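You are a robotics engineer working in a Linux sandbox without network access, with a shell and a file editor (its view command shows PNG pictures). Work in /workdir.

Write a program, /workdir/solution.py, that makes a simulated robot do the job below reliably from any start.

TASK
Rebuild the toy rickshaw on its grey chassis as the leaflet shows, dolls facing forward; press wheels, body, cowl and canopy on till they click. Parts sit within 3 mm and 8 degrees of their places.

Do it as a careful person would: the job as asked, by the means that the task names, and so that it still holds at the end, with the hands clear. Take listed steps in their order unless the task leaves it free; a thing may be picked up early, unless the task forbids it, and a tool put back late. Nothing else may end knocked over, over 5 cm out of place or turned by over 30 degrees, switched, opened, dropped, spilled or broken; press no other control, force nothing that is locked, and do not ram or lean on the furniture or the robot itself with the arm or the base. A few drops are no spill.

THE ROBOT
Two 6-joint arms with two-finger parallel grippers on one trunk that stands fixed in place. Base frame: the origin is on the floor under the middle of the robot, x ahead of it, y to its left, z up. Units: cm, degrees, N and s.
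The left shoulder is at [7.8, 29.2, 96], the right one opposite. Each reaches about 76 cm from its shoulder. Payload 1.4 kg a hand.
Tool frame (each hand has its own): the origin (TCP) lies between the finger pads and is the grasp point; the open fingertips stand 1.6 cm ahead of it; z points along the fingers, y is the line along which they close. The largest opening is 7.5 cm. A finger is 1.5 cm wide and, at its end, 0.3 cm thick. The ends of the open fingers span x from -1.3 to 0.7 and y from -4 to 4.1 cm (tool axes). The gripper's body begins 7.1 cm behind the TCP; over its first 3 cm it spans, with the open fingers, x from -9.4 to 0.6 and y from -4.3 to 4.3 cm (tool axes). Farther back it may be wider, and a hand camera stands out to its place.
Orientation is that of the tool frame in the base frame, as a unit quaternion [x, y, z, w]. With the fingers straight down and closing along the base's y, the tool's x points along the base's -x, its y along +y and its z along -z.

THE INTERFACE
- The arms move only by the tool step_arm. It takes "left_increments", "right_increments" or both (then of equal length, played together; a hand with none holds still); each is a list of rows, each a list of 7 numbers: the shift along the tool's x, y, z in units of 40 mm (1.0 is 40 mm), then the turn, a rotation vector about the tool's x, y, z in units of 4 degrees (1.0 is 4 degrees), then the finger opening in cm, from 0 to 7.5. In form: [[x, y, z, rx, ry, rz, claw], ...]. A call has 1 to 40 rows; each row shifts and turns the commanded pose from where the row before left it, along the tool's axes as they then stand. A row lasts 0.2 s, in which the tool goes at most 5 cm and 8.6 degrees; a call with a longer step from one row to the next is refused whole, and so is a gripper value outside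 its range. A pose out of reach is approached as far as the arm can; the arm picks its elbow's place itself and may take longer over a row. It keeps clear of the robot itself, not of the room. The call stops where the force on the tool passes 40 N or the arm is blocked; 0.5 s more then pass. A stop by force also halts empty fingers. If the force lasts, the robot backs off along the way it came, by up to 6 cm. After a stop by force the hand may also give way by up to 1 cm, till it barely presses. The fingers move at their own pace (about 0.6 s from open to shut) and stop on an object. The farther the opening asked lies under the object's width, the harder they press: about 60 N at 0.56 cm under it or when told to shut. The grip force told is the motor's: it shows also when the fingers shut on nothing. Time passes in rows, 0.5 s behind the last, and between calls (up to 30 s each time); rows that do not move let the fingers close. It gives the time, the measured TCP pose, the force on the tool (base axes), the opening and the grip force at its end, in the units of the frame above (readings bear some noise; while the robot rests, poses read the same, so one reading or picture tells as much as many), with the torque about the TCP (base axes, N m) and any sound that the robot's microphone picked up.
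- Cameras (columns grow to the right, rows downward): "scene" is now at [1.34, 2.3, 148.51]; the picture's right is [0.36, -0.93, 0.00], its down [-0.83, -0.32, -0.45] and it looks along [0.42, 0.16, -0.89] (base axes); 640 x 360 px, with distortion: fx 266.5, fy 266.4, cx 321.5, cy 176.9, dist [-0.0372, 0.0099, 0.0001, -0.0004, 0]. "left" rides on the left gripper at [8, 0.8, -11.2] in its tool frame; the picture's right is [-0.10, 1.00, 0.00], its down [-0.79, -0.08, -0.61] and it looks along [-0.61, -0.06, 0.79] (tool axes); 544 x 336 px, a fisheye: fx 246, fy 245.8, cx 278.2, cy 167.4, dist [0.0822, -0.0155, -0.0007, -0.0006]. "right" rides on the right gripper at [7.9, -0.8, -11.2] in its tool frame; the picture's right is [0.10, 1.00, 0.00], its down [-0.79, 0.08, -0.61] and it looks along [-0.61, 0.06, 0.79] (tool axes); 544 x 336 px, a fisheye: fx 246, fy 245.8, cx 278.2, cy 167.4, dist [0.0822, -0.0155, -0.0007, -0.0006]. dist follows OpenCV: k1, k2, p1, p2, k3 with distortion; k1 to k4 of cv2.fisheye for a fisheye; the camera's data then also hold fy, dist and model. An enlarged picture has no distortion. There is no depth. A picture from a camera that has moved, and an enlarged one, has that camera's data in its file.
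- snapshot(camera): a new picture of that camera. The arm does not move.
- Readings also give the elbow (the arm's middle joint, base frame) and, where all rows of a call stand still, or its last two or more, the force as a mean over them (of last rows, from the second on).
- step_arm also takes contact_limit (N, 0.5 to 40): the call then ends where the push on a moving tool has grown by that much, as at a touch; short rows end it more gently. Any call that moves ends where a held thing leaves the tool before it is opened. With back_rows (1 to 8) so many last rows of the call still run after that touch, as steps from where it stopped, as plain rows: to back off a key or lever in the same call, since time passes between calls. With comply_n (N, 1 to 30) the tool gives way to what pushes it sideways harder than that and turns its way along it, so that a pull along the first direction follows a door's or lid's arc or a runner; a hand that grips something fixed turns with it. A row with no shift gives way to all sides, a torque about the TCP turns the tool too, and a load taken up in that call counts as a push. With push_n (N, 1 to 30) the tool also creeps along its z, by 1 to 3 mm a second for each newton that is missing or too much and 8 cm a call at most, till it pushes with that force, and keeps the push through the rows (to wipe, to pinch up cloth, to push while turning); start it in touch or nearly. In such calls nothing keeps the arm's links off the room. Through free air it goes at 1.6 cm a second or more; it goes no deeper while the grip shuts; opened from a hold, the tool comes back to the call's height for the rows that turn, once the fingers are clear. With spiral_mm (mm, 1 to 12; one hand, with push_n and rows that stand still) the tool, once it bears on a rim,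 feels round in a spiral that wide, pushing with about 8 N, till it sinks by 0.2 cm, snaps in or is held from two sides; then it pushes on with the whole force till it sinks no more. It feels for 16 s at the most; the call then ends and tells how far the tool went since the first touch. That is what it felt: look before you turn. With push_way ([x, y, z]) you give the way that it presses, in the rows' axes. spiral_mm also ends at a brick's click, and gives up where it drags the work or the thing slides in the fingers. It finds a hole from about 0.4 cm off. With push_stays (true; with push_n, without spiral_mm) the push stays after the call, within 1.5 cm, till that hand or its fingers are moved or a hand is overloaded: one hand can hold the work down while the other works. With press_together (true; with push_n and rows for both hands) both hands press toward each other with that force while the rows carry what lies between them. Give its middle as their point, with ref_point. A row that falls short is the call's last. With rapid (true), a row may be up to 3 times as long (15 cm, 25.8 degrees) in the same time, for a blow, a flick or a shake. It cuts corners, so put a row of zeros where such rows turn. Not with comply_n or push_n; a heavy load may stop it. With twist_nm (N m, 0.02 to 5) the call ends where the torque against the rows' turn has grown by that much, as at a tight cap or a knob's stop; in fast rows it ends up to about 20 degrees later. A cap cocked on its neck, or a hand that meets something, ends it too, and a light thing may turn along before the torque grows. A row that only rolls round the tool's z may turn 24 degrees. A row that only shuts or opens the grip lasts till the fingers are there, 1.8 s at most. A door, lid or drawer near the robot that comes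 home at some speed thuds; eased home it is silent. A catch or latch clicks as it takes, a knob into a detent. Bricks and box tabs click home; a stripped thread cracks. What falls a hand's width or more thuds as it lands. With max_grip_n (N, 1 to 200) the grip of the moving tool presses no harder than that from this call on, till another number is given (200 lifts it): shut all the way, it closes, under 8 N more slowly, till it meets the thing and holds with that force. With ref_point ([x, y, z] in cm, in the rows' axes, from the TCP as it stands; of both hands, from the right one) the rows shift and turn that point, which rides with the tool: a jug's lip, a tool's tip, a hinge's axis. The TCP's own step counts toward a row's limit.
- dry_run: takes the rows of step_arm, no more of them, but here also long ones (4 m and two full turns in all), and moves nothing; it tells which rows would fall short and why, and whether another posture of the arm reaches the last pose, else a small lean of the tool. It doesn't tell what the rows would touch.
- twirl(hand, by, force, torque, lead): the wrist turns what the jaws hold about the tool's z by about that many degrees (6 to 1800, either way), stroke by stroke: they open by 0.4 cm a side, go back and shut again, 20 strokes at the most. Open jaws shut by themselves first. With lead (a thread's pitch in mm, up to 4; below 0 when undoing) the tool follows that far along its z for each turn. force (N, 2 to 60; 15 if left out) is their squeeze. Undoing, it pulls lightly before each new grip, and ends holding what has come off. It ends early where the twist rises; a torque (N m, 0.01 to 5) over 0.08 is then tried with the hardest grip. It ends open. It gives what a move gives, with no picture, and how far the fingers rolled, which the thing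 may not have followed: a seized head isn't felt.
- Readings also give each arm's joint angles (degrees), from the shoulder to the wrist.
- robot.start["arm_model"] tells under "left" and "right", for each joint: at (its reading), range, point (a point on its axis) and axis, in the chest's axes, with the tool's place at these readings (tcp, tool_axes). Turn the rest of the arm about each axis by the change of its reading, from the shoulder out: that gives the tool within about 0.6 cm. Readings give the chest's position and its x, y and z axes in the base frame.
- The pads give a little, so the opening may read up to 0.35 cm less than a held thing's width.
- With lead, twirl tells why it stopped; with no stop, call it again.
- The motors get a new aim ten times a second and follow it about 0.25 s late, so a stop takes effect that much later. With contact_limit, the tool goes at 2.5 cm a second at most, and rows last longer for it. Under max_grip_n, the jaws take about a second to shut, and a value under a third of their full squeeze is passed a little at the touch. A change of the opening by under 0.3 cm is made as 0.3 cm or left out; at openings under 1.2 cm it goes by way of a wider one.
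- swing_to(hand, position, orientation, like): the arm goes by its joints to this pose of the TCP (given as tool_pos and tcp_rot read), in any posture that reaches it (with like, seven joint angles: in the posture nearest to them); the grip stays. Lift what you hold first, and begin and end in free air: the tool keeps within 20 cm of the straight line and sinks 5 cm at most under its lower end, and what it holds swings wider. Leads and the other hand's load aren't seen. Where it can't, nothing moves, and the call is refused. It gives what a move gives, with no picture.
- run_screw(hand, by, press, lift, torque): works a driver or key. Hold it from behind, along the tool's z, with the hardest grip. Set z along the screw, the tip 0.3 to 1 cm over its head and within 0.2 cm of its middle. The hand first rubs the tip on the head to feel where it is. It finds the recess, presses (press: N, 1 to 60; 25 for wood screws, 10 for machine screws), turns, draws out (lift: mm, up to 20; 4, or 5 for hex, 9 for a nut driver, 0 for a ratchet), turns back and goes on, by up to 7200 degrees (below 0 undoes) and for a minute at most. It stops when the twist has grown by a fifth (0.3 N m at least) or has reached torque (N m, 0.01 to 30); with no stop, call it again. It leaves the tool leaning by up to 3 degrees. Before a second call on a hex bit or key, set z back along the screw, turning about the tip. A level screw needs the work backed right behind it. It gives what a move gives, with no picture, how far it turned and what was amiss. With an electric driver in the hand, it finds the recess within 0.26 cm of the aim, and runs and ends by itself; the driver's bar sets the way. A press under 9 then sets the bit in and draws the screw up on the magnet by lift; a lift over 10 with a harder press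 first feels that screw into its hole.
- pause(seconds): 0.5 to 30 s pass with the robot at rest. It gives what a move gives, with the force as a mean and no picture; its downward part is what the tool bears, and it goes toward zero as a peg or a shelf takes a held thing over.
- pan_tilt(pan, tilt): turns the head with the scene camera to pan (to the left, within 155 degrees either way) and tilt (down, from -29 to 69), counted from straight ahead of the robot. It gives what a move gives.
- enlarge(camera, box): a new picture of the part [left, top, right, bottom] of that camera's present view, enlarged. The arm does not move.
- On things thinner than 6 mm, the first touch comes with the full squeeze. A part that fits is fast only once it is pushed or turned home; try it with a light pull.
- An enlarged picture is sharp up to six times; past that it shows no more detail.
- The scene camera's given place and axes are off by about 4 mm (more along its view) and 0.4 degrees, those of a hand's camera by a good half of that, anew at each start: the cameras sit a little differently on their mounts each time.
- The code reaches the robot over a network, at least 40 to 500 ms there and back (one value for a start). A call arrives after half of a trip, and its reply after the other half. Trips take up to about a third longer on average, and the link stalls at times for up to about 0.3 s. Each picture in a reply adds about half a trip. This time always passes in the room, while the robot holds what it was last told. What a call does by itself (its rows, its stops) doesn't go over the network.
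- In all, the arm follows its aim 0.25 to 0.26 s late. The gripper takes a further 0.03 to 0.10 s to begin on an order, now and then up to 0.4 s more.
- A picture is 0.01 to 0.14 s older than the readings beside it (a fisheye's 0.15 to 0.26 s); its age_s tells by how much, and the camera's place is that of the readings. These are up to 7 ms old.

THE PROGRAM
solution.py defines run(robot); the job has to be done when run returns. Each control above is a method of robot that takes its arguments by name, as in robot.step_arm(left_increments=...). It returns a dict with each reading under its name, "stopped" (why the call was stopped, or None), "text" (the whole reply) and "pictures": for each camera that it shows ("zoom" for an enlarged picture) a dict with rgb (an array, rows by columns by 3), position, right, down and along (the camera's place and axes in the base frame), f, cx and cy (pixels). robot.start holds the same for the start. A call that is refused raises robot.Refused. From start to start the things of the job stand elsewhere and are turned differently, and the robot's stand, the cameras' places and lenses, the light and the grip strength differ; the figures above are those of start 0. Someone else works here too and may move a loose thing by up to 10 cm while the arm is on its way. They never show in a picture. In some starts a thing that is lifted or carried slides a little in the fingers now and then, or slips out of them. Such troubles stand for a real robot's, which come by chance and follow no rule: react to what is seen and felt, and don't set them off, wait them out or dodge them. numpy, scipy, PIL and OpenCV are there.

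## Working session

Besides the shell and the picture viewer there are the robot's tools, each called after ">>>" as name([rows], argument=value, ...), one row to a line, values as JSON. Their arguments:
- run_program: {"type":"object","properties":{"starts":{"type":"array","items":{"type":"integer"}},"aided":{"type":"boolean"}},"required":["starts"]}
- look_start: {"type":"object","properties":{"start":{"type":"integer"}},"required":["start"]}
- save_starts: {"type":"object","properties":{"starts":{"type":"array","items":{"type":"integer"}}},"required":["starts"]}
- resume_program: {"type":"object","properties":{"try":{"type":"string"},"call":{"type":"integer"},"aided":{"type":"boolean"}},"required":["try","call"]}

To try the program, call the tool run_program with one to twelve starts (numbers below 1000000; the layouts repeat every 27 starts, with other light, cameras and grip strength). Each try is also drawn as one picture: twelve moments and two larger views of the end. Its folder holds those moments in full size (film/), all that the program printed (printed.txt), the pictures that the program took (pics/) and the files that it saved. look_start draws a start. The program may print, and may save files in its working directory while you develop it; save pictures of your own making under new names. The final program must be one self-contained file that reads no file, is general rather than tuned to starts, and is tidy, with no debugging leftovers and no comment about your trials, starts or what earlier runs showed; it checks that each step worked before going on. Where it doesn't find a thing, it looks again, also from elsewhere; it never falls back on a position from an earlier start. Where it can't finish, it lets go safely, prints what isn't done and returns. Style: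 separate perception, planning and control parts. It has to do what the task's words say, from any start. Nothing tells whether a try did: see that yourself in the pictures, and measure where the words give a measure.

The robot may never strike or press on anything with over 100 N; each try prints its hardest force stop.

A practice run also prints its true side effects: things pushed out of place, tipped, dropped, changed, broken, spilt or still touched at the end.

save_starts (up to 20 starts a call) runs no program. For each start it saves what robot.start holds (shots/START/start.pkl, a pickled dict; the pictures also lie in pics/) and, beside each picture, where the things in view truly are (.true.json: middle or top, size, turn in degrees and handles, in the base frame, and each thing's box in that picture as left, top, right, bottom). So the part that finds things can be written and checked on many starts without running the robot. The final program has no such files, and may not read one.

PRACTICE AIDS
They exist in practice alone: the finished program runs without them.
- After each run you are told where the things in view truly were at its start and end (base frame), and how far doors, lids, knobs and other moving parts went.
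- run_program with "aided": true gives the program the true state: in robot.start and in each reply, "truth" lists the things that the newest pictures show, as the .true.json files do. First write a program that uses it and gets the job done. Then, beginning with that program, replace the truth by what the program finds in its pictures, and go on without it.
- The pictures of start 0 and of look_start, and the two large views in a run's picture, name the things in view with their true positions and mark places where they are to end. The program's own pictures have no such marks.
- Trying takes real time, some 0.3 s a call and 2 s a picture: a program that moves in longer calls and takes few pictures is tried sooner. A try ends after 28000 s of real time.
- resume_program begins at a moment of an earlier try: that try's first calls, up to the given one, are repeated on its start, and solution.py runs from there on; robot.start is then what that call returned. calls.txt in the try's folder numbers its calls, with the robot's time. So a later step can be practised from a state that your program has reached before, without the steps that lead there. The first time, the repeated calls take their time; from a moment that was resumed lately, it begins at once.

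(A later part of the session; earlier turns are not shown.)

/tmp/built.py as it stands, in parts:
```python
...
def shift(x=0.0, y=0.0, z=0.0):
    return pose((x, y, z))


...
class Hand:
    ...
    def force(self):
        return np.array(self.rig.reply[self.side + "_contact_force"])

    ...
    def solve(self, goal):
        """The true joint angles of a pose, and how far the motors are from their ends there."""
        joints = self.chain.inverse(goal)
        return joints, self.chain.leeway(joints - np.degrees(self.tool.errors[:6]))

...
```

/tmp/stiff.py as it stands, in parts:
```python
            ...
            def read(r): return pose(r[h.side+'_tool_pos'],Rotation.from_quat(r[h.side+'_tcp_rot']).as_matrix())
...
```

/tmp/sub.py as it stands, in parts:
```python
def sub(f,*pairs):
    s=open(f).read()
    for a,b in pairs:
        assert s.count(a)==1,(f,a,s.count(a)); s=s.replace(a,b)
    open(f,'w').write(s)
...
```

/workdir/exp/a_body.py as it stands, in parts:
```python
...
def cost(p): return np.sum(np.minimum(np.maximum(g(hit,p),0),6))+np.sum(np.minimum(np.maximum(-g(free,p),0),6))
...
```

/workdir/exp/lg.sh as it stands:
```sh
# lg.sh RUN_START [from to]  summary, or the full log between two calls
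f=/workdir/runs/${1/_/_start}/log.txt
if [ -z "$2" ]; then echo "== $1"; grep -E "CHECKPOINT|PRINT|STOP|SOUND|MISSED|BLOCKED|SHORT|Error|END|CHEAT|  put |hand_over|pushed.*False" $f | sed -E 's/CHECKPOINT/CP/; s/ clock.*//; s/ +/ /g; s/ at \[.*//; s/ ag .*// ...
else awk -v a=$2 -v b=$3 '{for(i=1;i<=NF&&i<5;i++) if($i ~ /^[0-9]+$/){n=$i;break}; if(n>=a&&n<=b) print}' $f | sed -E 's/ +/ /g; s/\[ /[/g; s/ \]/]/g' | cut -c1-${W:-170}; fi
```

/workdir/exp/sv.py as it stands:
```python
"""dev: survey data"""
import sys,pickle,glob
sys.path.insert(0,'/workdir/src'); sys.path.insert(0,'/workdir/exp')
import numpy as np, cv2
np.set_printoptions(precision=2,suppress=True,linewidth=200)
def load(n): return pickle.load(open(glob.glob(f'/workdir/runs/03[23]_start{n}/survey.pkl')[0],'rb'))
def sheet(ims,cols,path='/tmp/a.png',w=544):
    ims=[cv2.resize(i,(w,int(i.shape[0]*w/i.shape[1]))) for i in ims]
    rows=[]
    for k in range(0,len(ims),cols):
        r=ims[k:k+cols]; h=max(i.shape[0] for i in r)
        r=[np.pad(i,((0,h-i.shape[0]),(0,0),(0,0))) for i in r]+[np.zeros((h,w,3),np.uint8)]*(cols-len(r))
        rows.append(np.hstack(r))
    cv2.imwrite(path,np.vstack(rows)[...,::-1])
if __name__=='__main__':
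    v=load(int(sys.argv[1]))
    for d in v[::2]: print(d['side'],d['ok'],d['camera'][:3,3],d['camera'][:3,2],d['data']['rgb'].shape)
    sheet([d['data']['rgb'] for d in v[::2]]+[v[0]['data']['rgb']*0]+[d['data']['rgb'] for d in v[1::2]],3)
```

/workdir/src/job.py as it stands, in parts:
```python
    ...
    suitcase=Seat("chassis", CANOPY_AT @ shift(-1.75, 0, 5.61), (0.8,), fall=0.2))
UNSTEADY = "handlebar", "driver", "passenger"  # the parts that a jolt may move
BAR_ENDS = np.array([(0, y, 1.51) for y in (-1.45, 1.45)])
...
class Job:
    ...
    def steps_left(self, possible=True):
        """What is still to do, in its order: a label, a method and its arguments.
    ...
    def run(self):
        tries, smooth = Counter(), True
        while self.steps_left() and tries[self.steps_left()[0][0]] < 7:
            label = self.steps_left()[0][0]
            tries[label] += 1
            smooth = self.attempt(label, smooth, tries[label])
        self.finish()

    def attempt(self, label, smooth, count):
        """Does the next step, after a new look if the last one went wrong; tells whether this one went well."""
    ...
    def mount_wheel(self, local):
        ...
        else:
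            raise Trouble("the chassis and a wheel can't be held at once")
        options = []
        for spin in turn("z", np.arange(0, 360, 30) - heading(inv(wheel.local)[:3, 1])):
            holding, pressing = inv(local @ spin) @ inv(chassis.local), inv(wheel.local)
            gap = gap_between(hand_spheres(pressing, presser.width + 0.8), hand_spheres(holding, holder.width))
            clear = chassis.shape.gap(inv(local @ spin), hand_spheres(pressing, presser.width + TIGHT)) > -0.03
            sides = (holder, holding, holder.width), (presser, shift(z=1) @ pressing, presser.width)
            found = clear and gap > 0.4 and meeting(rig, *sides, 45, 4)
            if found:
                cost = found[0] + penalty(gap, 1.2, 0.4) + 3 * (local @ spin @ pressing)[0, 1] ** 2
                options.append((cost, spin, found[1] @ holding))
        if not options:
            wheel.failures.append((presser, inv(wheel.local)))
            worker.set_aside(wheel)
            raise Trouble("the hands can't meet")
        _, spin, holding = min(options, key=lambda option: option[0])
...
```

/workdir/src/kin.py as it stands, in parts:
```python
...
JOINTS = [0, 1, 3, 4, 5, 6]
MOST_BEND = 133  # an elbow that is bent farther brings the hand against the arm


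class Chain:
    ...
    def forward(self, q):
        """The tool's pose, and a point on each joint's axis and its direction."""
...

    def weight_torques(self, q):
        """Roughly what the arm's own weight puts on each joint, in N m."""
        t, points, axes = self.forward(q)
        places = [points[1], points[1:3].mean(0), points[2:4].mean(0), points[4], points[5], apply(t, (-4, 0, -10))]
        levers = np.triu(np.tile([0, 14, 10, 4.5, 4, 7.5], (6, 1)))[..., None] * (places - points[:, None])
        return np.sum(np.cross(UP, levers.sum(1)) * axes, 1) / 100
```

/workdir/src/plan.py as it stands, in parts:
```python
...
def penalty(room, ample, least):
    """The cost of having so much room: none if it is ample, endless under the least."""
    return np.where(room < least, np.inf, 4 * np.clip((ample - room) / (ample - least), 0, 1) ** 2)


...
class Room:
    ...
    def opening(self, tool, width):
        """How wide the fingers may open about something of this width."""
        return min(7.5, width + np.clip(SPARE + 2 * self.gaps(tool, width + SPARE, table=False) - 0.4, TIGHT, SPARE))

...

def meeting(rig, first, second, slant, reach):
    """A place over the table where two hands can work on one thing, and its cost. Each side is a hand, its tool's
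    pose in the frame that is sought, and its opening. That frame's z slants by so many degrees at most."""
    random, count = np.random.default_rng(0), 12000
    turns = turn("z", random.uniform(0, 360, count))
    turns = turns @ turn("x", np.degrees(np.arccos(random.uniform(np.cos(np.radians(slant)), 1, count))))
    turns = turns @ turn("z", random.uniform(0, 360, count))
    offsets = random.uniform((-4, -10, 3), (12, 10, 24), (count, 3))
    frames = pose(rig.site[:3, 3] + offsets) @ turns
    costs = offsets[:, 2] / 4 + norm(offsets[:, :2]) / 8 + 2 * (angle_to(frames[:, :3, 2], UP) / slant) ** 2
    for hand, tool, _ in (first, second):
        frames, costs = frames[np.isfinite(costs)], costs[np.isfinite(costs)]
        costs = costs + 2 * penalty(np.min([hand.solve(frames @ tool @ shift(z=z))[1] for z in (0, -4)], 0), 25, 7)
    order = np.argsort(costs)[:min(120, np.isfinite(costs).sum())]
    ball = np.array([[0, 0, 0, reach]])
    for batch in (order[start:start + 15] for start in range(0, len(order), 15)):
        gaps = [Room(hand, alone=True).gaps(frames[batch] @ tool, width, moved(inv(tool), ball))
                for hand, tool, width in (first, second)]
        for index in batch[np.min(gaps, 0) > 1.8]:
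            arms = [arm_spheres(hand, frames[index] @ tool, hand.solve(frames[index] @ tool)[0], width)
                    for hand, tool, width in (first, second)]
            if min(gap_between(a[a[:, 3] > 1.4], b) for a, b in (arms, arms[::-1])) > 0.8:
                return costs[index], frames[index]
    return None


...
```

```bash
cd /workdir; cat src/rig.py; cat /tmp/stiff.py
```

```text
import itertools
import numpy as np
from geo import *
from kin import *
from belief import *
from parts import *
from plan import moved, GROUND

USUAL_TABLE_HEIGHT = 74.0  # only a first guess; the table is measured
ROW_UNITS = np.repeat([4, np.radians(4)], 3)


class Trouble(Exception):
    """A step did not go as it should."""


class Thing(Frame):
    """Something with a shape that lies on the table, sits on another thing or is in a hand."""

    def __init__(self, rig, name, shape):
        super().__init__(rig.belief, None, np.eye(4), 0, 0)
        self.rig, self.name, self.shape = rig, name, shape
        self.found, self.sure, self.failures = False, True, []
        rig.things.append(self)

    @property
    def middle(self):
        return apply(self.pose, self.shape.middle)

    @property
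    def surface(self):
        """A few points on it."""
        return apply(self.pose, self.shape.skin[::8, :3])

    @property
    def holder(self):
        """The hand that carries it, if any."""
        if isinstance(self.parent, Thing):
            return self.parent.holder
        return next((hand for hand in self.rig.hands if hand.tool is self.parent), None)

    @property
    def members(self):
        """The thing and all that sits on it."""
        return [self, *(m for thing in self.rig.things if thing.parent is self and thing.found for m in thing.members)]

    def upright_frame(self):
        """A frame at its middle with the room's axes, in its own frame."""
        return inv(self.pose) @ pose(self.middle)

    def play(self, cm, degrees):
        """The covariance of a slide by about so much, between the pads or on what it stands on."""
        if isinstance(self.parent, Wrist):
            return spread((cm, cm / 5, cm), (degrees / 4, degrees, degrees / 4), inv(self.local))
        return spread((cm, cm, cm / 4), (degrees / 4, degrees / 4, degrees), self.upright_frame())

    def free_spin(self):
        """The turn of a round thing about its axis that lines its x-z plane up with how it lies or is held."""
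        if not self.shape.round or not (self.holder or abs(self.pose[2, 2]) < 0.7):
            return np.eye(4)
        return turn("z", heading(self.local[1]) - 90 if self.holder else heading(self.pose[2]))

    def misses(self, hand, grasps):
        """What it costs that grasps like these have failed before."""
        return sum((4.0 * (angle_between(grasps, failed) < 20) * (norm((grasps - failed)[:, :3, 3]) < 1.2)
                    for who, failed in self.failures if who is hand), np.zeros(len(grasps)))


class Hand:
    """One arm with its gripper and camera. Poses given to it are true poses, as far as the belief knows them."""

    def __init__(self, rig, side):
        self.rig, self.side, start = rig, side, rig.reply
        self.chain, self.lens = Chain(start, side), Picture(start["pictures"][side])
        self.tool = Wrist(rig.belief, self.chain, *self.reading())
        self.mount = inv(self.tool.read) @ self.lens.pose
        self.camera = Frame(rig.belief, self.tool, self.mount, 0.25, 0.3)
        self.aim, self.claw, self.gripped = self.tool.read, min(7.5, self.width), 0.0
        self.tool.shape = gripper(round(self.width, 2))

    def reading(self):
        reply = self.rig.reply
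        read = pose(reply[self.side + "_tool_pos"], Rotation.from_quat(reply[self.side + "_tcp_rot"]).as_matrix())
        return read, np.array(reply[self.side + "_joint angles"])[JOINTS]

    @property
    def width(self):
        return self.rig.reply[self.side + "_width"]

    @property
    def force(self):
        return np.array(self.rig.reply[self.side + "_contact_force"])

    @property
    def joints(self):
        """The true joint angles."""
        return self.tool.true_joints

    @property
    def load(self):
        return next((thing for thing in self.rig.things if thing.parent is self.tool), None)

    def load_spheres(self):
        if self.load is None:
            return None
        return np.vstack([moved(inv(self.tool.pose) @ member.pose, member.shape.skin) for member in self.load.members])

    def solve(self, goal):
        """The true joint angles of a pose, and how far the motors are from their ends there."""
        joints = self.chain.inverse(goal)
        return joints, self.chain.leeway(joints - np.degrees(self.tool.errors[:6]))

    def steps(self, poses, cm=4.0, degrees=8.0):
        """Steps that lead through poses by no more than so much each."""
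        way = [self.tool.read, *map(self.tool.as_read, poses)]
        marks = np.cumsum([0] + [max(norm((b - a)[:3, 3]) / cm, angle_between(a, b) / degrees, 1e-6)
                                 for a, b in zip(way, way[1:])])
        stops = np.interp(np.linspace(0, marks[-1], int(np.ceil(marks[-1])) + 1), marks, np.arange(len(way)))
        legs = np.minimum(stops.astype(int), len(way) - 2)
        way = [blend(way[leg], way[leg + 1], stop - leg) for leg, stop in zip(legs, stops)]
        return [pose_twist(inv(a) @ b) for a, b in zip(way, way[1:])]

    def steps_to_aim(self, aim, cm=1.0):
        """Steps that bring the commanded pose to `aim`, wherever the tool is."""
        count = int(max(norm((aim - self.aim)[:3, 3]) / cm, angle_between(aim, self.aim) / 6)) + 1
        way = [blend(self.aim, aim, s) for s in np.linspace(0, 1, count + 1)]
        return [pose_twist(inv(a) @ b) for a, b in zip(way, way[1:])]

    def move(self, *poses, cm=4.0, degrees=8.0, still=0, **options):
        return self.rig.drive({self: self.steps(poses, cm, degrees)}, still, **options)

    def miss(self, goal):
        return apart(goal, self.tool.pose)

    def creep(self, goal, within, tries=4):
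        """Moves up to a pose till the readings say that the tool is there; tells whether nothing was in the way."""
        free = self.force
        for _ in range(tries):
            if self.miss(goal) < within:
                break
            slack = inv(self.tool.read) @ self.aim
            stopped = self.move(goal, cm=1, degrees=4, still=2, contact_limit=8)
            if stopped or abs(self.force - free)[2] > 3.2 or norm(self.force - free) > 7:
                self.rig.drive({self: self.steps_to_aim(self.tool.read @ slack)})
                return False
        return self.miss(goal) < 0.3

    def grip(self, width):
        self.claw = min(width, 7.5)
        self.rig.drive({self: []}, 1)

    def rest(self):
        """Waits till the arm is still; stretched out, it swings on after a move."""
        for _ in range(5):
            before = self.tool.read
            self.rig.call("pause", seconds=0.5)
            if apart(before, self.tool.read) < 0.05:
                break

    def picture(self, point=None, radius=None):
        """A picture taken at rest: the whole view, or what lies within `radius` of a point, enlarged."""
        if self.joints[2] < 48:
            self.rest()
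        if point is None:
            return Picture(self.rig.call("snapshot", camera=self.side)["pictures"][self.side])
        local = apply(inv(self.camera.pose), point)
        half = np.clip(1.05 * self.lens.focal[0] * np.arctan(radius / norm(local)), 45, 167)
        middle = np.clip(self.lens.pixels(local), half, self.lens.size - half)
        box = [int(v) for v in (*(middle - half), *(middle + half))]
        return Picture(self.rig.call("enlarge", camera=self.side, box=box)["pictures"]["zoom"])


class Rig:
    """The robot, and what is believed about it and the things."""

    def __init__(self, robot):
        self.robot, self.reply, self.belief, self.things = robot, robot.start, Belief(), []
        self.hands = [Hand(self, side) for side in ("left", "right")]
        self.table = Frame(self.belief, None, shift(z=USUAL_TABLE_HEIGHT), (0, 0, 1.5), 0)
        self.ground = np.minimum(GROUND[..., 0] - 32, 52 - np.abs(GROUND[..., 1]))
        self.site, self.disturbed, self.fences = None, False, [(UNSEEN, self.table.pose)]
        self.clicks = self.pops = 0  # how often parts were heard to go on and to come off
        self.cramps = 0  # how often the robot has lately found its arms too near each other

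    def other(self, hand):
        return self.hands[hand is self.hands[0]]

    @property
    def level(self):
        return self.table.pose[2, 3]

    @property
    def berth(self):
        """How far the arms keep apart where they can."""
        return min(5.5 + self.cramps, 8.5)

    @property
    def scenery(self):
        free = [thing for thing in self.things if thing.found and not isinstance(thing.parent, Thing)]
        return [*(member for thing in free for member in thing.members), *(hand.tool for hand in self.hands)]

    def call(self, control, ways=(), **arguments):
        """Uses a control and takes in its readings; `ways` are the hands with the poses that they are to pass."""
        try:
            reply = getattr(self.robot, control)(**arguments)
        except self.robot.Refused as refusal:
            raise Trouble(f"{control} was refused: {refusal}")
        cramped = ("meet the other arm" in reply["text"]
                   or any(not np.any(span) for key, span in reply.items() if "allow a turn" in key))
        stopped = reply.get("stopped") or cramped or "out of reach" in reply["text"]
        self.reply = {**self.reply, **reply, "stopped": stopped}
        self.cramps += cramped
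        heard = str(reply.get("heard"))
        self.clicks += "snap" in heard or "click" in heard
        self.pops += "pop" in heard
        for hand in self.hands if "left_tool_pos" in reply else ():
            hand.tool.moved_to(*hand.reading(), () if stopped else dict(ways).get(hand, ()))
            hand.tool.shape = gripper(round(hand.width, 2))
        return self.reply

    def drive(self, moves, still=0, **options):
        """Plays the steps of one hand or of both together, then some still rows. Tells why it stopped, if it did."""
        count, stopped = max(map(len, moves.values())) + still, None
        moves = {hand: np.vstack([*steps, np.zeros((count - len(steps), 6))]) for hand, steps in moves.items()}
        for start in range(0, count, 40):
            rows, shifts = {}, {}
            for hand, steps in moves.items():
                steps = steps[start:start + 40]
                rows[hand.side + "_increments"] = [[*row, float(hand.claw)] for row in (steps / ROW_UNITS).tolist()]
                shifts[hand] = np.array(list(itertools.accumulate(map(twist_pose, steps), np.matmul)))
            ways = [(hand, hand.tool.read @ shifts[hand]) for hand in moves]
            stopped = self.call("step_arm", ways, **rows, **options)["stopped"]
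            for hand in moves:
                hand.aim = hand.tool.read if stopped else hand.aim @ shifts[hand][-1]
            self._mind_loads(moves, stopped)
            if stopped:
                break
        return stopped

    def _mind_loads(self, moving, stopped):
        """Notes what has slipped out of a hand."""
        for hand in self.hands:
            thing = hand.load
            left = hand in moving and len(moving) == 1 and "left the tool" in str(stopped)
            if thing and hand.claw == 0 and (left or hand.width < max(hand.gripped - 0.9, hand.gripped / 2)):
                thing.attach(self.table)
                thing.found = False
                raise Trouble(f"the {thing.name} slipped out of the {hand.side} hand")
import sys,re,pickle; sys.path.insert(0,'/workdir/exp')
import harness as H, numpy as np
from job import *
rows=[];peak=[]
for s in(59,61,64,65,66,67):
    d=f'/workdir/runs/047_start{s}'; R=H.raws(d); job=pickle.load(open(d+'/state_0.pkl','rb')); log=open(d+'/log.txt').read()
    for m in re.finditer(r'push (\d+) wheel',log):
        n0=int(m[1]); 
        while R[n0][0]!='step_arm': n0-=1
        for h in job.rig.hands:
            def read(r): return pose(r[h.side+'_tool_pos'],Rotation.from_quat(r[h.side+'_tcp_rot']).as_matrix())
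            aim=read(R[n0][2]); f0=np.array(R[n0][2][h.side+'_contact_force']); n=int(m[1])+1; best=None
            while R[n][0]=='step_arm' and h.side+'_increments' in R[n][1]:
                k,a,r=R[n]
                for row in a[h.side+'_increments']: aim=aim@twist_pose(np.array(row[:6])*ROW_UNITS)
                if r.get('stopped') or 'out of reach' in r['text']: break
                q=h.chain.inverse(read(r)); F=-(np.array(r[h.side+'_contact_force'])-f0); t,p,ax=h.chain.forward(q); tau=np.cross(ax,t[:3,3]-p)@F/100
                if norm(F)>8: rows.append((h.chain.inverse(aim)-q,tau))
                if best is None or norm(F)>best[0]: best=(norm(F),h.chain.leeway(q),h.chain.leeway(h.chain.inverse(aim)),h.chain.inverse(aim)-q)
                if 'snap' in str(r.get('heard')): peak.append((s,n,h.side[0],*best)); break
                n+=1
dq,tau=np.array(rows).transpose(1,0,2)
for j in range(6): c=(dq[:,j]@tau[:,j])/(tau[:,j]@tau[:,j]); print(j,round(c,2),'deg/Nm  resid',np.std(dq[:,j]-c*tau[:,j]).round(2),'max',np.abs(dq[:,j]).max().round(1))
for p in peak:
    if p[5]<10: print(p[:3],np.round(p[3:6]),np.round(p[6]))
print(np.round([p[3] for p in peak]))
```

```bash
cd /workdir; cat src/eyes.py; sed -n 120,307p src/scout.py
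```

```text
import numpy as np
from geo import *
from rig import *
from plan import *


class Eyes:
    """Measures things in the hands' pictures and tells the belief."""

    def __init__(self, rig):
        self.rig = rig

    def others(self, hand, thing):
        view = inv(hand.camera.pose)
        return [(other.shape, view @ other.pose) for other in self.rig.scenery if other is not thing]

    def fit(self, picture, hand, thing, extra=0, start=None, move=np.eye(4)):
        lever = adjoint(inv(move))
        doubt = lever @ self.rig.belief.doubt(hand.camera, thing) @ lever.T + FIT_NOISE + extra
        problem = picture, thing.shape, inv(hand.camera.pose) @ thing.pose @ move, doubt, self.others(hand, thing)
        return best_fit(*problem) if start is None else Fit(*problem, start, 0.06)

    def take_in(self, picture, hand, thing):
        """Fits a thing where it is believed to be; one that is free to shift, also a little beside that.
        Tells whether it was seen there; None if it should be hidden."""
        fit = first = self.fit(picture, hand, thing)
        if fit.extent < 1.5:
            return None
        free = isinstance(thing, Thing) and not isinstance(thing.parent, Thing)
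        leeway, least = (0.25, 4), 0.55
        for wider in ((0.25, 4), (0.9, 12)) if free else ():
            if fit.agreement < 0.85:
                second = self.fit(picture, hand, thing, self.shifts(hand, thing, *wider)[2])
                if second.extent > 0.7 * first.extent and second.agreement > fit.agreement + 0.1 + 0.7 / second.extent:
                    fit, leeway, least = second, wider, 0.68
        if fit.agreement < least or fit.extent < 1.5:
            return False
        if free and (fit is not first or fit.surprise > 3.5):
            fit = self.allow_for(fit, hand, thing, leeway)
        self.rig.belief.absorb(hand.camera, thing, fit)
        return True

    @staticmethod
    def shifts(hand, thing, cm, degrees):
        """The covariances of a slide of the thing and of a sway of the hand, and what both do to the view."""
        slide, sway = thing.play(cm, degrees), spread(cm / 3, degrees / 6) * (thing.holder is not hand)
        lever = adjoint(inv(thing.pose) @ hand.tool.pose)
        return slide, sway, slide + lever @ sway @ lever.T

    def allow_for(self, fit, hand, thing, leeway):
        """Loosens the belief just enough to explain a fit, and fits anew from there."""
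        slide, sway, both = self.shifts(hand, thing, *leeway)
        doubt = self.rig.belief.doubt(hand.camera, thing) + FIT_NOISE
        shares = 0.5 ** np.arange(7, 0, -1)
        share = next((s for s in shares if fit.twist @ np.linalg.solve(doubt + s * both, fit.twist) < 8), 1)
        thing.loosen(share * slide)
        hand.tool.loosen(share * sway)
        return self.fit(fit.picture, hand, thing, start=fit.pose)

    def verify(self, views, thing, play):
        """Tests in pictures of both hands whether a thing has kept its place, or lies clearly better within some play.
        Tells whether it was seen; None if too little of it shows."""
        near = [self.fit(picture, hand, thing) for hand, picture in views]
        weights = [fit.extent * (fit.extent > 1.5) for fit in near]
        if sum(weights) < 4:
            return None
        stays = np.average([fit.agreement for fit in near], weights=weights)
        if stays < 0.85:
            wide = [self.fit(picture, hand, thing, play) for hand, picture in views]
            agreements = [fit.agreement * (fit.extent > 0.7 * weight) for fit, weight in zip(wide, weights)]
            if np.average(agreements, weights=weights) > max(stays + 0.12, 0.62):
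                thing.loosen(play)
            elif stays < 0.5:
                return False
        for index in np.argsort(weights)[::-1]:
            self.take_in(views[index][1], views[index][0], thing)
        return True

    def rate(self, picture, hand, shape, t):
        """How much of the outline of a shape at a pose a picture shows, and how much it should."""
        outline = Outline(picture, shape, inv(hand.camera.pose) @ t, self.others(hand, None))
        return outline.weight.sum() * np.array([outline.search(4).agreement(), 1]) if len(outline) > 5 else np.zeros(2)

    def find_moved(self, views, thing, moves, play):
        """Seeks a thing that has made one of some moves, within some play; tells whether it was found."""
        trials = [[self.fit(picture, hand, thing, play, move=move) for hand, picture in views] for move in moves]
        extents, agreements = np.transpose([[(fit.extent, fit.agreement) for fit in fits] for fits in trials])
        extents, agreed = extents.sum(0) + 0.1, (extents * agreements).sum(0)
        best = np.argmax((agreed - len(views)) / extents)
        if agreed[best] < 0.68 * extents[best] or extents[best] < 3 * len(views):
            return False
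        thing.reframe(moves[best])
        thing.loosen(play)
        for (hand, _), fit in zip(views, trials[best]):
            self.rig.belief.absorb(hand.camera, thing, fit)
        return True

    def find_swung(self, picture, thing):
        """Seeks a held thing that has swung about the line between the pads; tells whether it was found."""
        pivot = inv(thing.local) @ shift(z=1)
        swings = pivot @ turn("y", np.arange(-90, 91, 10)) @ inv(pivot)
        return self.find_moved([(thing.holder, picture)], thing, swings, thing.play(0.3, 6))

    def measure(self, hand, things, point=None, radius=None):
        """Takes an enlarged picture about the first thing, or a point, and tells which things were seen in it."""
        point = things[0].middle if point is None else point
        picture = hand.picture(point, radius or things[0].shape.reach + 1.5)
        return [self.take_in(picture, hand, thing) for thing in things]

    def know_fingers(self, hand):
        """Finds how the camera sits on the hand."""
        return self.measure(hand, [hand.tool], apply(hand.tool.pose, (0, 0, -0.5)), 6.5)[0]
    def recognise(self, thing, likely):
        """Enlarges the places that look most like a thing with all that sits on it; gives the fit that proves it."""
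        shape = thing.shape.joined((part.shape, inv(thing.pose) @ part.pose) for part in thing.members[1:])
        view, camera, fits = self.view, self.hand.camera, []
        places = [view.guesses(shape, ray) for ray in view.spots(shape, likely, 8)]
        places = [guesses for guesses in places if guesses[0][0] > 0.27 and self.in_sight(shape, guesses[0][1], 0.6)]
        for guesses in sorted(places, key=lambda guesses: -guesses[0][0])[:3]:
            picture = self.hand.picture(apply(camera.pose @ guesses[0][1], shape.middle), shape.reach + 2)
            fits.append(view.proof(picture, shape, guesses, self.rig.belief.doubt(camera, self.rig.table)))
            if fits[-1] and fits[-1].merit > 0.78:
                break
        return max(filter(None, fits), key=lambda fit: fit.merit, default=None)


def settle(rig, thing):
    """Takes in that a thing lies flat on the table or in a tray, if it looks so."""
    trays = [tray for tray in rig.things if tray.shape is TRAY and tray.found]
    beyond = min((np.max(np.abs(apply(inv(tray.pose) @ thing.pose, thing.shape.corners)[:, :2]) - TRAY.high[:2], 1)
                  for tray in trays), key=np.min, default=np.ones(1))
    if thing.shape.lines is not None or beyond.min() > 0 and len(trays) == 2:
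        height, cm, degrees = 0, 0.03, 0.5
    elif beyond.max() < 0:
        height, cm, degrees = TRAY_FLOOR, 0.03, 0.5
    else:
        height, cm, degrees = TRAY_FLOOR / 2 + 0.4 * (beyond.min() < 0), 0.35, 3
    foot, steadiness = max(((thing.free_spin() @ inv(rest), steadiness) for rest, steadiness in thing.shape.rests),
                           key=lambda entry: (thing.local @ entry[0])[2, 2])
    now, degrees = thing.local @ foot, max(degrees, 4 * (5 < steadiness < 10))
    flat = shift(*now[:2, 3], height) @ turn("z", heading(now[:3, 0]))
    surprise = rig.belief.surprise(rig.table, thing, flat, (30, 30, 0.15 + cm), (1 + degrees, 1 + degrees, 90), foot)
    if thing.shape.lines is not None or surprise < 3.5:
        rig.belief.tell(rig.table, thing, flat, (30, 30, cm), (degrees, degrees, 90), foot)


class Scout:
    """Chooses where the hands look, till everything is found."""

    def __init__(self, rig, eyes, worker):
        self.rig, self.eyes, self.worker = rig, eyes, worker
        for name, shape in (("leaflet", LEAFLET), ("tray", TRAY), ("tray", TRAY), ("block", BLOCK)):
            Thing(rig, name, shape)
        self.looks = []

    @property
    def lost(self):
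        return [thing for thing in self.rig.things if not thing.found and thing.shape is not BLOCK]

    def survey(self):
        """Finds the things and the table's extent. Both hands look at the middle, so that they agree on it."""
        rig = self.rig
        self.search()
        found = [thing for thing in rig.things if thing.found and thing.shape is not LEAFLET]
        if not found:
            raise Trouble("nothing is found on the table")
        brinks = []
        for hand in rig.hands:
            points = np.vstack([apply(thing.local, thing.shape.corners) for thing in found])
            middle = np.r_[(points.min(0) + points.max(0))[:2] / 2 - (4, 0), rig.level]
            finder = self.look(hand, middle, lambda sights: 12 * (1 + sights[:, 2]))
            brinks.append(finder and Overview(hand.picture(), *finder.expected()).brink(points))
        rig.ground, rig.fences = bounds(rig, points, [brink for brink in brinks if brink is not None])
        self.search()

    def search(self, thorough=False):
        """Looks where lost things are likeliest, from ever other sides; if thorough, at the whole table."""
        rig, unseen = self.rig, np.ones(GROUND.shape[:2])
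        for tray in [thing for thing in rig.things if thing.shape is TRAY]:
            if any(thing.parent and norm(thing.middle - tray.middle) < 17 for thing in self.lost):
                tray.found = False
        sought = set(self.lost)
        for count in range(10):
            wanted = [thing for thing in self.lost if thing.shape.pinches or count < 5]
            if not wanted and not (thorough and np.mean(unseen[rig.ground > 0]) > 0.25 and count < 5):
                self.confirm()
                wanted = [thing for thing in self.lost if thing.shape.pinches]
                if not wanted:
                    break
            ground = np.dstack([GROUND, np.full(unseen.shape, rig.level + 1)])
            screens = self.screens()
            odds = unseen * lying_odds(rig, wanted, ground, screens)
            point = ground[np.unravel_index(gaussian_filter(odds, 7, mode="constant").argmax(), odds.shape)]
            lots = np.random.default_rng(0).uniform(size=odds.shape)
            nearby = odds * np.exp(-(norm(ground - point) / 12) ** 2) * lots
            spots = ground.reshape(-1, 3)[np.argsort(-nearby, None)[:24]]
            for hand in self.hands_for(point):
                finder = self.look(hand, point,
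                                   lambda sights: 12 * (1 + sights[:, 2]) + 8 * hidden(spots, sights, screens))
                if finder:
                    unseen[finder.view.shows(apply(inv(hand.camera.pose), ground), 25)] *= 0.05
                    break
            unseen[norm(ground - point) < 10] *= 0.7
            sought.update(self.lost)
        for thing in sought:
            if thing.found:
                settle(rig, thing)
            for part in thing.members[1:] if not thing.found else ():
                part.found = False

    def confirm(self):
        """Looks from near and from the side at the things that might lie otherwise than they seemed to."""
        for thing in [thing for thing in self.rig.things if thing.shape.pinches] * 2:
            if thing.found and not thing.sure:
                self.look_closer(thing)
        for thing in self.rig.things:
            thing.sure = True

    def look_closer(self, thing):
        points, screens = thing.surface, self.screens(thing)
        lengthwise = thing.pose[:3, np.argmax(thing.shape.high - thing.shape.low)]

        def wish(sights):
            return (12 * (sights[:, 2] + 0.6) ** 2 + 2 * (sights @ lengthwise) ** 2
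                    + 10 * hidden(points, sights, screens))

        for hand in self.hands_for(thing.middle):
            if self.look(hand, thing.middle, wish, thing.shape.reach + np.array([20, 25, 31])):
                break

    def screens(self, but=None):
        return [(thing.shape, thing.pose) for thing in self.rig.scenery
                if isinstance(thing, Thing) and not thing.holder and thing is not but]

    def hands_for(self, point):
        return sorted(self.rig.hands, key=lambda hand: norm((point - hand.chain.base)[:2]) + 25 * bool(hand.load))

    def look(self, hand, point, wish, distances=FAR_VIEWS):
        """Looks at a point from a new side and goes through what is seen; gives None if the hand can't get there."""
        self.get_ready(hand, point)
        if not self.view_anew(hand, point, wish, distances):
            return None
        finder = Finder(self.eyes, hand, point)
        finder.go_through()
        return finder

    def get_ready(self, hand, point):
        """Clears the room over a point for a hand, and shuts its fingers so that they hide less."""
        column = np.array([(*point[:2], point[2] + height, 12) for height in (10, 25, 40)])
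        for each in self.rig.hands:
            self.worker.rise(each)
        if gap_between(Room(hand).mate, column) < 4:
            self.worker.make_way(self.rig.other(hand), column)
        hand.claw = 0

    def view_anew(self, hand, point, wish, distances=NEAR_VIEWS):
        """Brings a hand to a sight of a point that is unlike the latest ones; tells whether it could."""
        def staleness(sights):
            return sum(3 * np.exp(-(norm(point - earlier) / 10) ** 2 - (angle_to(sights, sight) / 22) ** 2)
                       for earlier, sight in self.looks[-8:])

        arrived = self.worker.view(hand, point, lambda sights: wish(sights) + staleness(sights), distances)
        if arrived:
            self.looks.append((point, unit(point - hand.camera.pose[:3, 3])))
        return arrived

    def peer(self, hand, thing):
        """Brings a hand to a new and open sight of a thing from near; tells whether it could."""
        points, screens = thing.surface, self.screens(thing)
        self.worker.rise(hand)
        return self.view_anew(hand, thing.middle,
                              lambda sights: 6 * (sights[:, 2] + 0.5) ** 2 + 10 * hidden(points, sights, screens))

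    def face(self, doll):
        """Finds which way a doll faces: from its sides, and best from its front."""
        merits, spins = 0, turn("z", np.arange(0, 360, 4))
        hand, screens = self.hands_for(doll.middle)[0], self.screens(doll)

        def wish(sights):
            from_behind = count * (sights @ doll.pose[:3, 0])
            return 12 * (sights[:, 2] + 0.45) ** 2 + 12 * hidden(head[None], sights, screens) + 3 * from_behind

        self.get_ready(hand, doll.middle)
        for count in range(3):
            head = apply(doll.pose, HEAD)
            if not self.view_anew(hand, head, wish):
                continue
            picture = hand.picture(doll.middle, 4)
            doll.loosen(spread(0, (0, 0, 15)))
            if not self.eyes.take_in(picture, hand, doll):
                doll.found = False
                raise Trouble(f"the {doll.name} is not where it was")
            poses = inv(hand.camera.pose) @ doll.pose @ spins
            merits += facing(picture, doll.shape, poses, self.eyes.others(hand, doll))
            doll.reframe(spins[merits.argmax()])
            merits = np.roll(merits, -merits.argmax())
            doll.loosen(spread(0, (0, 0, 5)))
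            self.eyes.take_in(picture, hand, doll)
            if count and self.looks[-1][1] @ doll.pose[:3, 0] < -0.4:
                break
```

```bash
cd /workdir; python /tmp/stiff.py; L=300 W=70 bash exp/lg.sh 047_66 | tail -40; cat /tmp/off.py; cat exp/fk.sh
```

```text
0 0.17 deg/Nm  resid 0.15 max 1.1
1 0.14 deg/Nm  resid 0.32 max 3.5
2 0.16 deg/Nm  resid 0.43 max 2.2
3 3.85 deg/Nm  resid 1.48 max 21.5
4 3.93 deg/Nm  resid 0.91 max 12.9
5 7.02 deg/Nm  resid 1.33 max 8.7
(59, 219, 'r') [25. 19.  9.] [  0.  -4.  -1. -19.  -1.  -8.]
(59, 296, 'r') [18. 19.  5.] [  0.  -1.  -2. -18.  -1.  -6.]
(61, 202, 'l') [23.  5.  4.] [ 1.  1.  0. -0.  1.  0.]
(61, 343, 'r') [19.  9.  9.] [ 1. -0. -0.  5. -6. -8.]
(61, 394, 'r') [19. 17.  4.] [  1.  -1.   0.   4. -13.   7.]
(64, 472, 'r') [20. 14.  1.] [  1.  -1.  -0.   5. -13.   8.]
(65, 235, 'r') [24. 16.  8.] [  1.  -1.  -1. -13.  -5.  -9.]
(66, 332, 'r') [16. 15.  3.] [  0.  -2.  -0. -15.  -1.  -7.]
(66, 383, 'r') [21. 25.  7.] [  1.  -1.  -2. -19.  -6.   8.]
(67, 720, 'r') [25.  9.  1.] [  1.  -2.  -2. -19.  -3.  -8.]
(67, 768, 'r') [14. 18.  8.] [  1.  -1.  -1. -12.  -5.   5.]
[16. 17. 21. 25. 17. 18. 16. 16. 17. 17. 23. 21. 18. 19. 20. 19. 18. 10. 22. 24. 20. 18. 20. 20. 20. 19. 23. 24. 20. 21. 21. 21. 19. 19. 20. 22. 16. 16. 20. 21. 18. 17. 24. 25. 14. 14.]
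== 047_66

CP look_around call 0 | see 107 r block MISSED
CP mount_wheel_1 call 109 | BLOCKED 115 left [ 0.04 0.12 -0.34 0.04 0.04 0.07] [ 1.3 -0.3 2.1] |!! 116  the chassis was not gripped as planned
CP mount_wheel_1 call 116 | STOP 121 stopped in row 4 (left hand): the force on the tool changed  | BLOCKED 122 left [ 0.17 0.04 -0.42 -0.66 0.09 0.23] [-0.9 1.5 2. ] |!! 123  the chassis was not gripped as planned
CP mount_wheel_1 call 123 | put 160 chassis left w 4.99 | SOUND 214 snap
CP mount_wheel_2 call 220 | SOUND 259 snap
CP mount_wheel_3 call 267 | put 267 chassis right w 4.99 | SOUND 332 snap
CP mount_wheel_4 call 339 | SOUND 383 snap
CP stand_the_chassis_on_its_wheels call 391 | put 391 chassis right w 4.99
CP mount_the_body call 403 | SOUND 457 snap
CP mount_the_cowl call 461 | SOUND 496 snap
CP mount_the_seat call 500
CP mount_the_bench call 542
CP mount_the_handlebar call 587
CP mount_the_driver call 623 | put 639 driver right w 1.75
CP mount_the_passenger call 689
CP mount_the_canopy call 739 | see 767 r chassis MISSED | SOUND 806 snap
CP mount_the_suitcase call 811 | see 826 l seat MISSED | see 826 l driver MISSED | see 826 l bench MISSED | see 826 l handlebar MISSED | BLOCKED 836 right [-0.18 -0.05 -0.33 0.42 -0.13 -0.07] [-0.6 0.1 -1.  | see 864 l driver MISSED | verify 864 handlebar MISSED 0.06/5 0.00/1 0.38/5 0.00/1 |!! 864  

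import sys; sys.path.insert(0,'/workdir/exp')
from harness import *
class Dummy:
    start=None; Refused=Exception
def load(r,n): return restore(Dummy(),f"/workdir/runs/{r.replace('_','_start')}/state_{n}.pkl")
cd /workdir
(OMP_NUM_THREADS=1 python exp/fake.py q 0 1 2 3 4 5 6 7 8 > /tmp/f1.txt 2>&1 &  OMP_NUM_THREADS=1 python exp/fake.py q 9 10 11 12 13 14 15 16 > /tmp/f2.txt 2>&1; wait); cat /tmp/f1.txt /tmp/f2.txt | sed 's/tL:wheel tL:wheel tL:wheel tL:wheel/4W/; s/chassis/ch/g; s/handlebar/hb/g; s/passenger/pas/g; s/suitcase/su/g; s/canopy/can/g; s/driver/drv/g'
```

```bash
cd /workdir; tail -n 30 runs/047_start66/log.txt | cut -c1-220; cat exp/m.py | head -30
```

```text
    see 842 r suitcase  ag 0.99 ext 21 sur 0.4 [-0.    0.   -0.    0.01 -0.01 -0.01]
    see 843 l chassis  ag 0.75 0.74 0.76 ext 29 sur 0.6 [-0.   -0.   -0.   -0.   -0.03  0.  ]
    see 843 l suitcase  ag 0.98 ext 11 sur 0.2 [ 0.    0.    0.   -0.04  0.01  0.01]
    see 848 r chassis  ag 0.92 ext 24 sur 1.0 [ 0.06 -0.02 -0.01 -0.02 -0.04  0.06]
    see 848 r suitcase  ag 0.99 ext 21 sur 0.2 [-0.   -0.   -0.    0.02 -0.02 -0.  ]
    see 849 l chassis  ag 0.76 0.74 0.75 ext 30 sur 1.9 [-0.04 -0.02  0.01 -0.01  0.06  0.04]
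    see 849 l suitcase  ag 0.96 ext 11 sur 0.9 [ 0.01 -0.01  0.02 -0.01 -0.02 -0.02]
    push 853 suitcase off [-0.02 -0.02  0.95 -0.14  0.15  0.16]
       854 [-0.08 -0.08  0.97 -0.23  0.18 -0.05] F [ 0.9  -0.51  0.48]
       855 [-0.05 -0.04  0.76 -0.14  0.14  0.17] F [0.74 0.27 2.19]
       856 [ 0.02  0.03  0.49 -0.07  0.03 -0.01] F [ 0.4  -0.2   0.09]
       857 [-0.03 -0.03  0.33  0.3  -0.44  0.08] F [ 2.11  1.89 -0.42]
       858 [-0.03  0.    0.05 -0.05  0.05  0.1 ] F [-1.06 -1.02  3.01]
       859 [-0.04 -0.02  0.08 -0.05  0.01  0.02] F [ 0.31 -0.01  0.49]
    pushed 859 True
    grip 861 right 4.74 -> 4.77 0.1 [ 0.4 -0.5  0. ]
    see 864 l chassis  ag 0.76 0.76 0.72 ext 30 sur 0.9 [-0.03 -0.04  0.   -0.01  0.03  0.12]
    see 864 r chassis  ag 0.92 ext 23 sur 1.2 [ 0.05  0.05 -0.04 -0.03 -0.14 -0.11]
    see 864 r suitcase  ag 0.99 ext 23 sur 1.0 [-0.02 -0.02  0.04  0.18  0.08  0.19]
    see 864 l suitcase  ag 0.97 ext 13 sur 0.8 [ 0.01 -0.02  0.01  0.06  0.25 -0.13]
    verify 864 suitcase True 0.98/13 0.99/23 0.99/23 0.97/13
    see 864 l driver MISSED ag 0.43 ext 15 sur 0.5 [ 0.  0. -0.  0.  0. -0.]
    see 864 r driver  ag 0.85 ext 5 sur 1.3 [-0.02  0.05 -0.03 -0.64 -0.14  0.11]
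    verify 864 driver True 0.43/15 0.85/5 0.47/15 0.93/5
    verify 864 passenger None 0.44/2 0.00/0
    verify 864 handlebar MISSED 0.06/5 0.00/1 0.38/5 0.00/1
  SEATS 864 sea 0.05/0 ben 0.05/0 han LOST 0.07/0 dri 0.09/1 pas 0.05/1 sui 0.05/0 TRUE sea y0 ben y0 han y0 dri y-1 pas y1 can y0 sui y0
PRINT 864 Trying to mount the suitcase: the handlebar does not sit right
PRINT 866 Not done: mount the handlebar
END 866 1349.6 190
import sys,glob; sys.path.insert(0,'/workdir/exp')
from sv import *
import harness
def pic(run,n):
    run=run.replace('_','_start'); R=harness.raws(f'/workdir/runs/{run}'); order=[k for k in sorted(R) if R[k][0] in('enlarge','snapshot')]
    files=[f for f in sorted(glob.glob(f'/workdir/runs/{run}/pics/*.png'),key=lambda f:int(f.split('/')[-1].split('_')[0])) if not f.split('/')[-1].startswith('000')]
    files=files[len(files)-len(order):]
    return files[order.index(n)]
if __name__=='__main__':
    ims=[]
    for a in sys.argv[3:]:
        r,n=a.split(':'); im=cv2.imread(pic(r,int(n)))[...,::-1].copy(); w=int(sys.argv[2]); im=cv2.resize(im,(w,w*im.shape[0]//im.shape[1]),interpolation=cv2.INTER_AREA); cv2.putText(im,a,(3,18),0,.6,(255,0,0),2); ims.append(im)
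    sheet(ims,int(sys.argv[1]),w=int(sys.argv[2]))
```

```bash
cd /workdir; python exp/show.py 047_66 864 >/dev/null 2>&1; ls -la /tmp/a.png; cat exp/show.py | head -30
```

```text
-rw-r--r-- 1 agent agent 343731 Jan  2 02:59 /tmp/a.png
"""show.py RUN N...  overlays of the belief on the pictures of these calls -> /tmp/a.png"""
import sys,json,glob; sys.path.insert(0,'/workdir/exp')
from harness import *
import cv2
def rundir(r): return glob.glob(f'/workdir/runs/*{r}')[-1] if '_' not in r[:1] else r
def views(run):
    V={}
    with open(run+'/views.pkl','rb') as f:
        while True:
            try: d=pickle.load(f); V[d['n']]=d
            except EOFError: return V
def picture(run,n,cam='*'):
    calls=[int(l.split()[0]) for l in open(run+'/calls.txt') if 'enlarge' in l or 'snapshot' in l]
    fs=sorted((f for f in glob.glob(f'{run}/pics/*.png') if '/000_' not in f),key=lambda f:int(f.split('/')[-1].split('_')[0]))
    f=fs[calls.index(n)-len(calls)] if n else f'{run}/pics/000_{cam}.png'; d=json.load(open(f[:-4]+'.json')); d['rgb']=cv2.imread(f)[...,::-1].copy(); return Picture(d)
CACHE={}
def placed(d):
    out=[]
    for n,t in d['placed']:
        key=(n,len(d['merged']) if n=='chassis' else 0)
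        if n.startswith('tool'): sh=gripper(round(d['widths'][n[5:]],2))
        else: sh=CACHE[key]=CACHE.get(key) or shape_of(n,d['merged'])
        out.append((sh,t))
    return out
def overlay(p,P,idx,k=1,gain=.7):
    im=cv2.resize((255*(p.rgb[...,::-1]/255.)**gain).astype(np.uint8),None,fx=k,fy=k,interpolation=cv2.INTER_CUBIC)
    for i in idx:
        o=Outline(p,*P[i],[x for j,x in enumerate(P) if j!=i],500)
        if not len(o): continue
        o.search(3); gap,m=o.match(np.zeros(len(o)),1.5)
```

View /tmp/a.png

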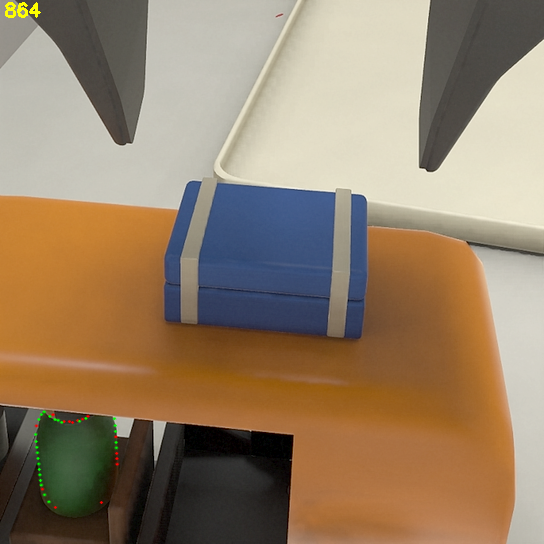

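```bash
cd /workdir; python exp/m.py 2 500 047_66:863 047_66:864; sed -n 30,50p exp/show.py
```

```text
        o.search(3); gap,m=o.match(np.zeros(len(o)),1.5)
        for u,g,mm,dd in zip(o.pixel,gap,m,o.distinct):
            c=(0,255,0) if (abs(g)<1.5 and mm>0.05) else ((0,0,255) if dd else (255,160,0))
            cv2.circle(im,(int(((u[0]+.5)*k-.5)*16),int(((u[1]+.5)*k-.5)*16)),13,c,-1,cv2.LINE_AA,4)
    return im[::-1,::-1].copy()
def sheet(ims,cols=3,f='/tmp/a.png'):
    H=max(i.shape[0] for i in ims); W=max(i.shape[1] for i in ims); ims=[np.pad(i,((0,H-i.shape[0]),(0,W-i.shape[1]),(0,0))) for i in ims]
    cols=min(cols,len(ims)); ims+=[ims[0]*0]*(-len(ims)%cols)
    cv2.imwrite(f,np.vstack([np.hstack(ims[i:i+cols]) for i in range(0,len(ims),cols)]))
if __name__=='__main__':
    ims=[]; k=float(os.environ.get('K',1))
    for a in sys.argv[1:]:
        if '_' in a: run='/workdir/runs/'+a.replace('_','_start'); V=views(run); continue
        raw=a.endswith('r'); n=int(a.rstrip('r')); p=picture(run,n)
        im=overlay(p,placed(V[n]),V[n]['things'],k) if n in V and not raw else overlay(p,[],[],k)
        cv2.putText(im,a,(4,16),0,.6,(0,255,255),2); ims.append(im)
    sheet(ims,int(os.environ.get('C',3)))
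```

View /tmp/a.png

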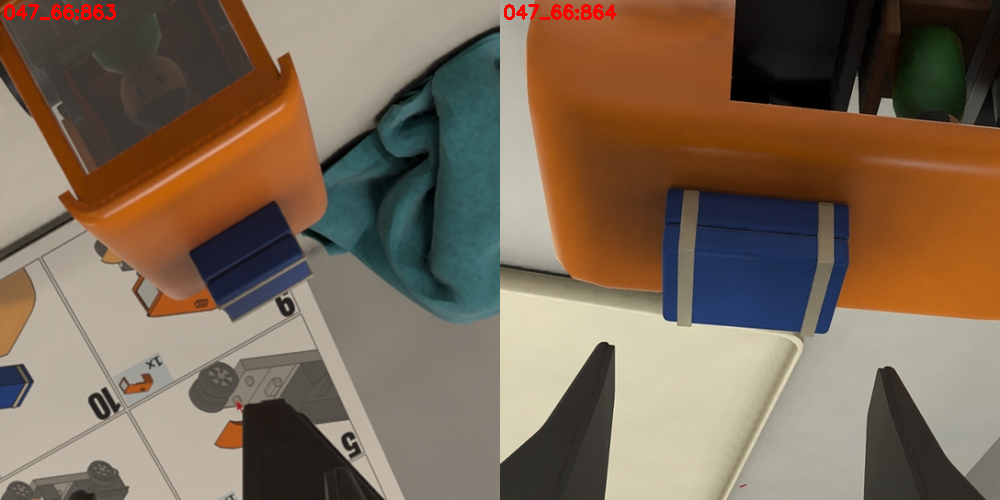

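```bash
cd /workdir; cat > /tmp/e1.py <<'EOF'
exec(open('/tmp/sub.py').read())
sub('src/kin.py',
("""MOST_BEND = 133  # an elbow that is bent farther brings the hand against the arm
""","""MOST_BEND = 133  # an elbow that is bent farther brings the hand against the arm
JOINT_GIVE = np.array([0.17, 0.14, 0.16, 3.9, 3.9, 7])  # degrees by which each joint yields to a N m
"""),
("""    def weight_torques(self, q):""",
'''    def strained(self, q, force):
        """The joint angles that have to be commanded for the tool to push with a force."""
        t, points, axes = self.forward(q)
        return q + JOINT_GIVE * np.sum(np.cross(axes, t[..., None, :3, 3] - points) * force[..., None, :], -1) / 100

    def weight_torques(self, q):'''))
sub('src/plan.py',
('''def meeting(rig, first, second, slant, reach):
    """A place over the table where two hands can work on one thing, and its cost. Each side is a hand, its tool's
    pose in the frame that is sought, and its opening. That frame's z slants by so many degrees at most."""''',
'''def meeting(rig, first, second, slant, reach, push=0):
    """A place over the table where two hands can work on one thing, and its cost. Each side is a hand, its tool's
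    pose in the frame that is sought, and its opening. That frame's z slants by so many degrees at most.
    Along it the first hand is to push against the second with so many newtons."""'''),
('''    for hand, tool, _ in (first, second):
        frames, costs = frames[np.isfinite(costs)], costs[np.isfinite(costs)]
        costs = costs + 2 * penalty(np.min([hand.solve(frames @ tool @ shift(z=z))[1] for z in (0, -4)], 0), 25, 7)
''','''    for (hand, tool, _), force in ((first, push), (second, -push)):
        frames, costs = frames[np.isfinite(costs)], costs[np.isfinite(costs)]
        joints, leeway = hand.solve(frames @ tool)
        strained = hand.chain.leeway(hand.chain.strained(joints, force * frames[:, :3, 2]))
        leeway = np.minimum(leeway, hand.solve(frames @ tool @ shift(z=-4))[1])
        costs = costs + 2 * penalty(leeway, 25, 7) + 0.6 * np.maximum(6 - strained, 0)
'''))
sub('src/job.py',
("meeting(rig, *sides, 45, 4)","meeting(rig, *sides, 45, 4, SNAP_FORCE)"),
("""UNSTEADY = "handlebar",""","""SNAP_FORCE = 25  # N that it may take to press a part on
UNSTEADY = "handlebar","""),
('''        while self.steps_left() and tries[self.steps_left()[0][0]] < 7:
            label = self.steps_left()[0][0]
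            tries[label] += 1
            smooth = self.attempt(label, smooth, tries[label])
''','''        while self.steps_left() or not smooth:
            label = next((label for label, *_ in self.steps_left()), "look the rickshaw over")
            tries[label] += 1
            if tries[label] > 7:
                break
            smooth = self.attempt(label, smooth, tries[label])
'''))
EOF
cat /tmp/sub.py; python /tmp/e1.py; sed -n 1,200p exp/harness.py | grep -n "attempt\|def main\|steps_left\|meeting" ; grep -n "meeting" exp/*.py | head
```

```text
def sub(f,*pairs):
    s=open(f).read()
    for a,b in pairs:
        assert s.count(a)==1,(f,a,s.count(a)); s=s.replace(a,b)
    open(f,'w').write(s)
def between(f,a,b,new):
    s=open(f).read(); i=s.index(a); j=s.index(b,i) if b else len(s); open(f,'w').write(s[:i]+new+s[j:])
121:    def attempt(s,label,*a): save(s,label.replace(' ','_'))
122:    wrapm(Job,'attempt',before=attempt)
exp/h.py:109:def meeting(holder,presser,seat,gw,n=1500):
exp/h.py:123:        if gap>.5 and low>4: say('meeting',c,gap,C[:3,3],qh,qp); return C,S
```

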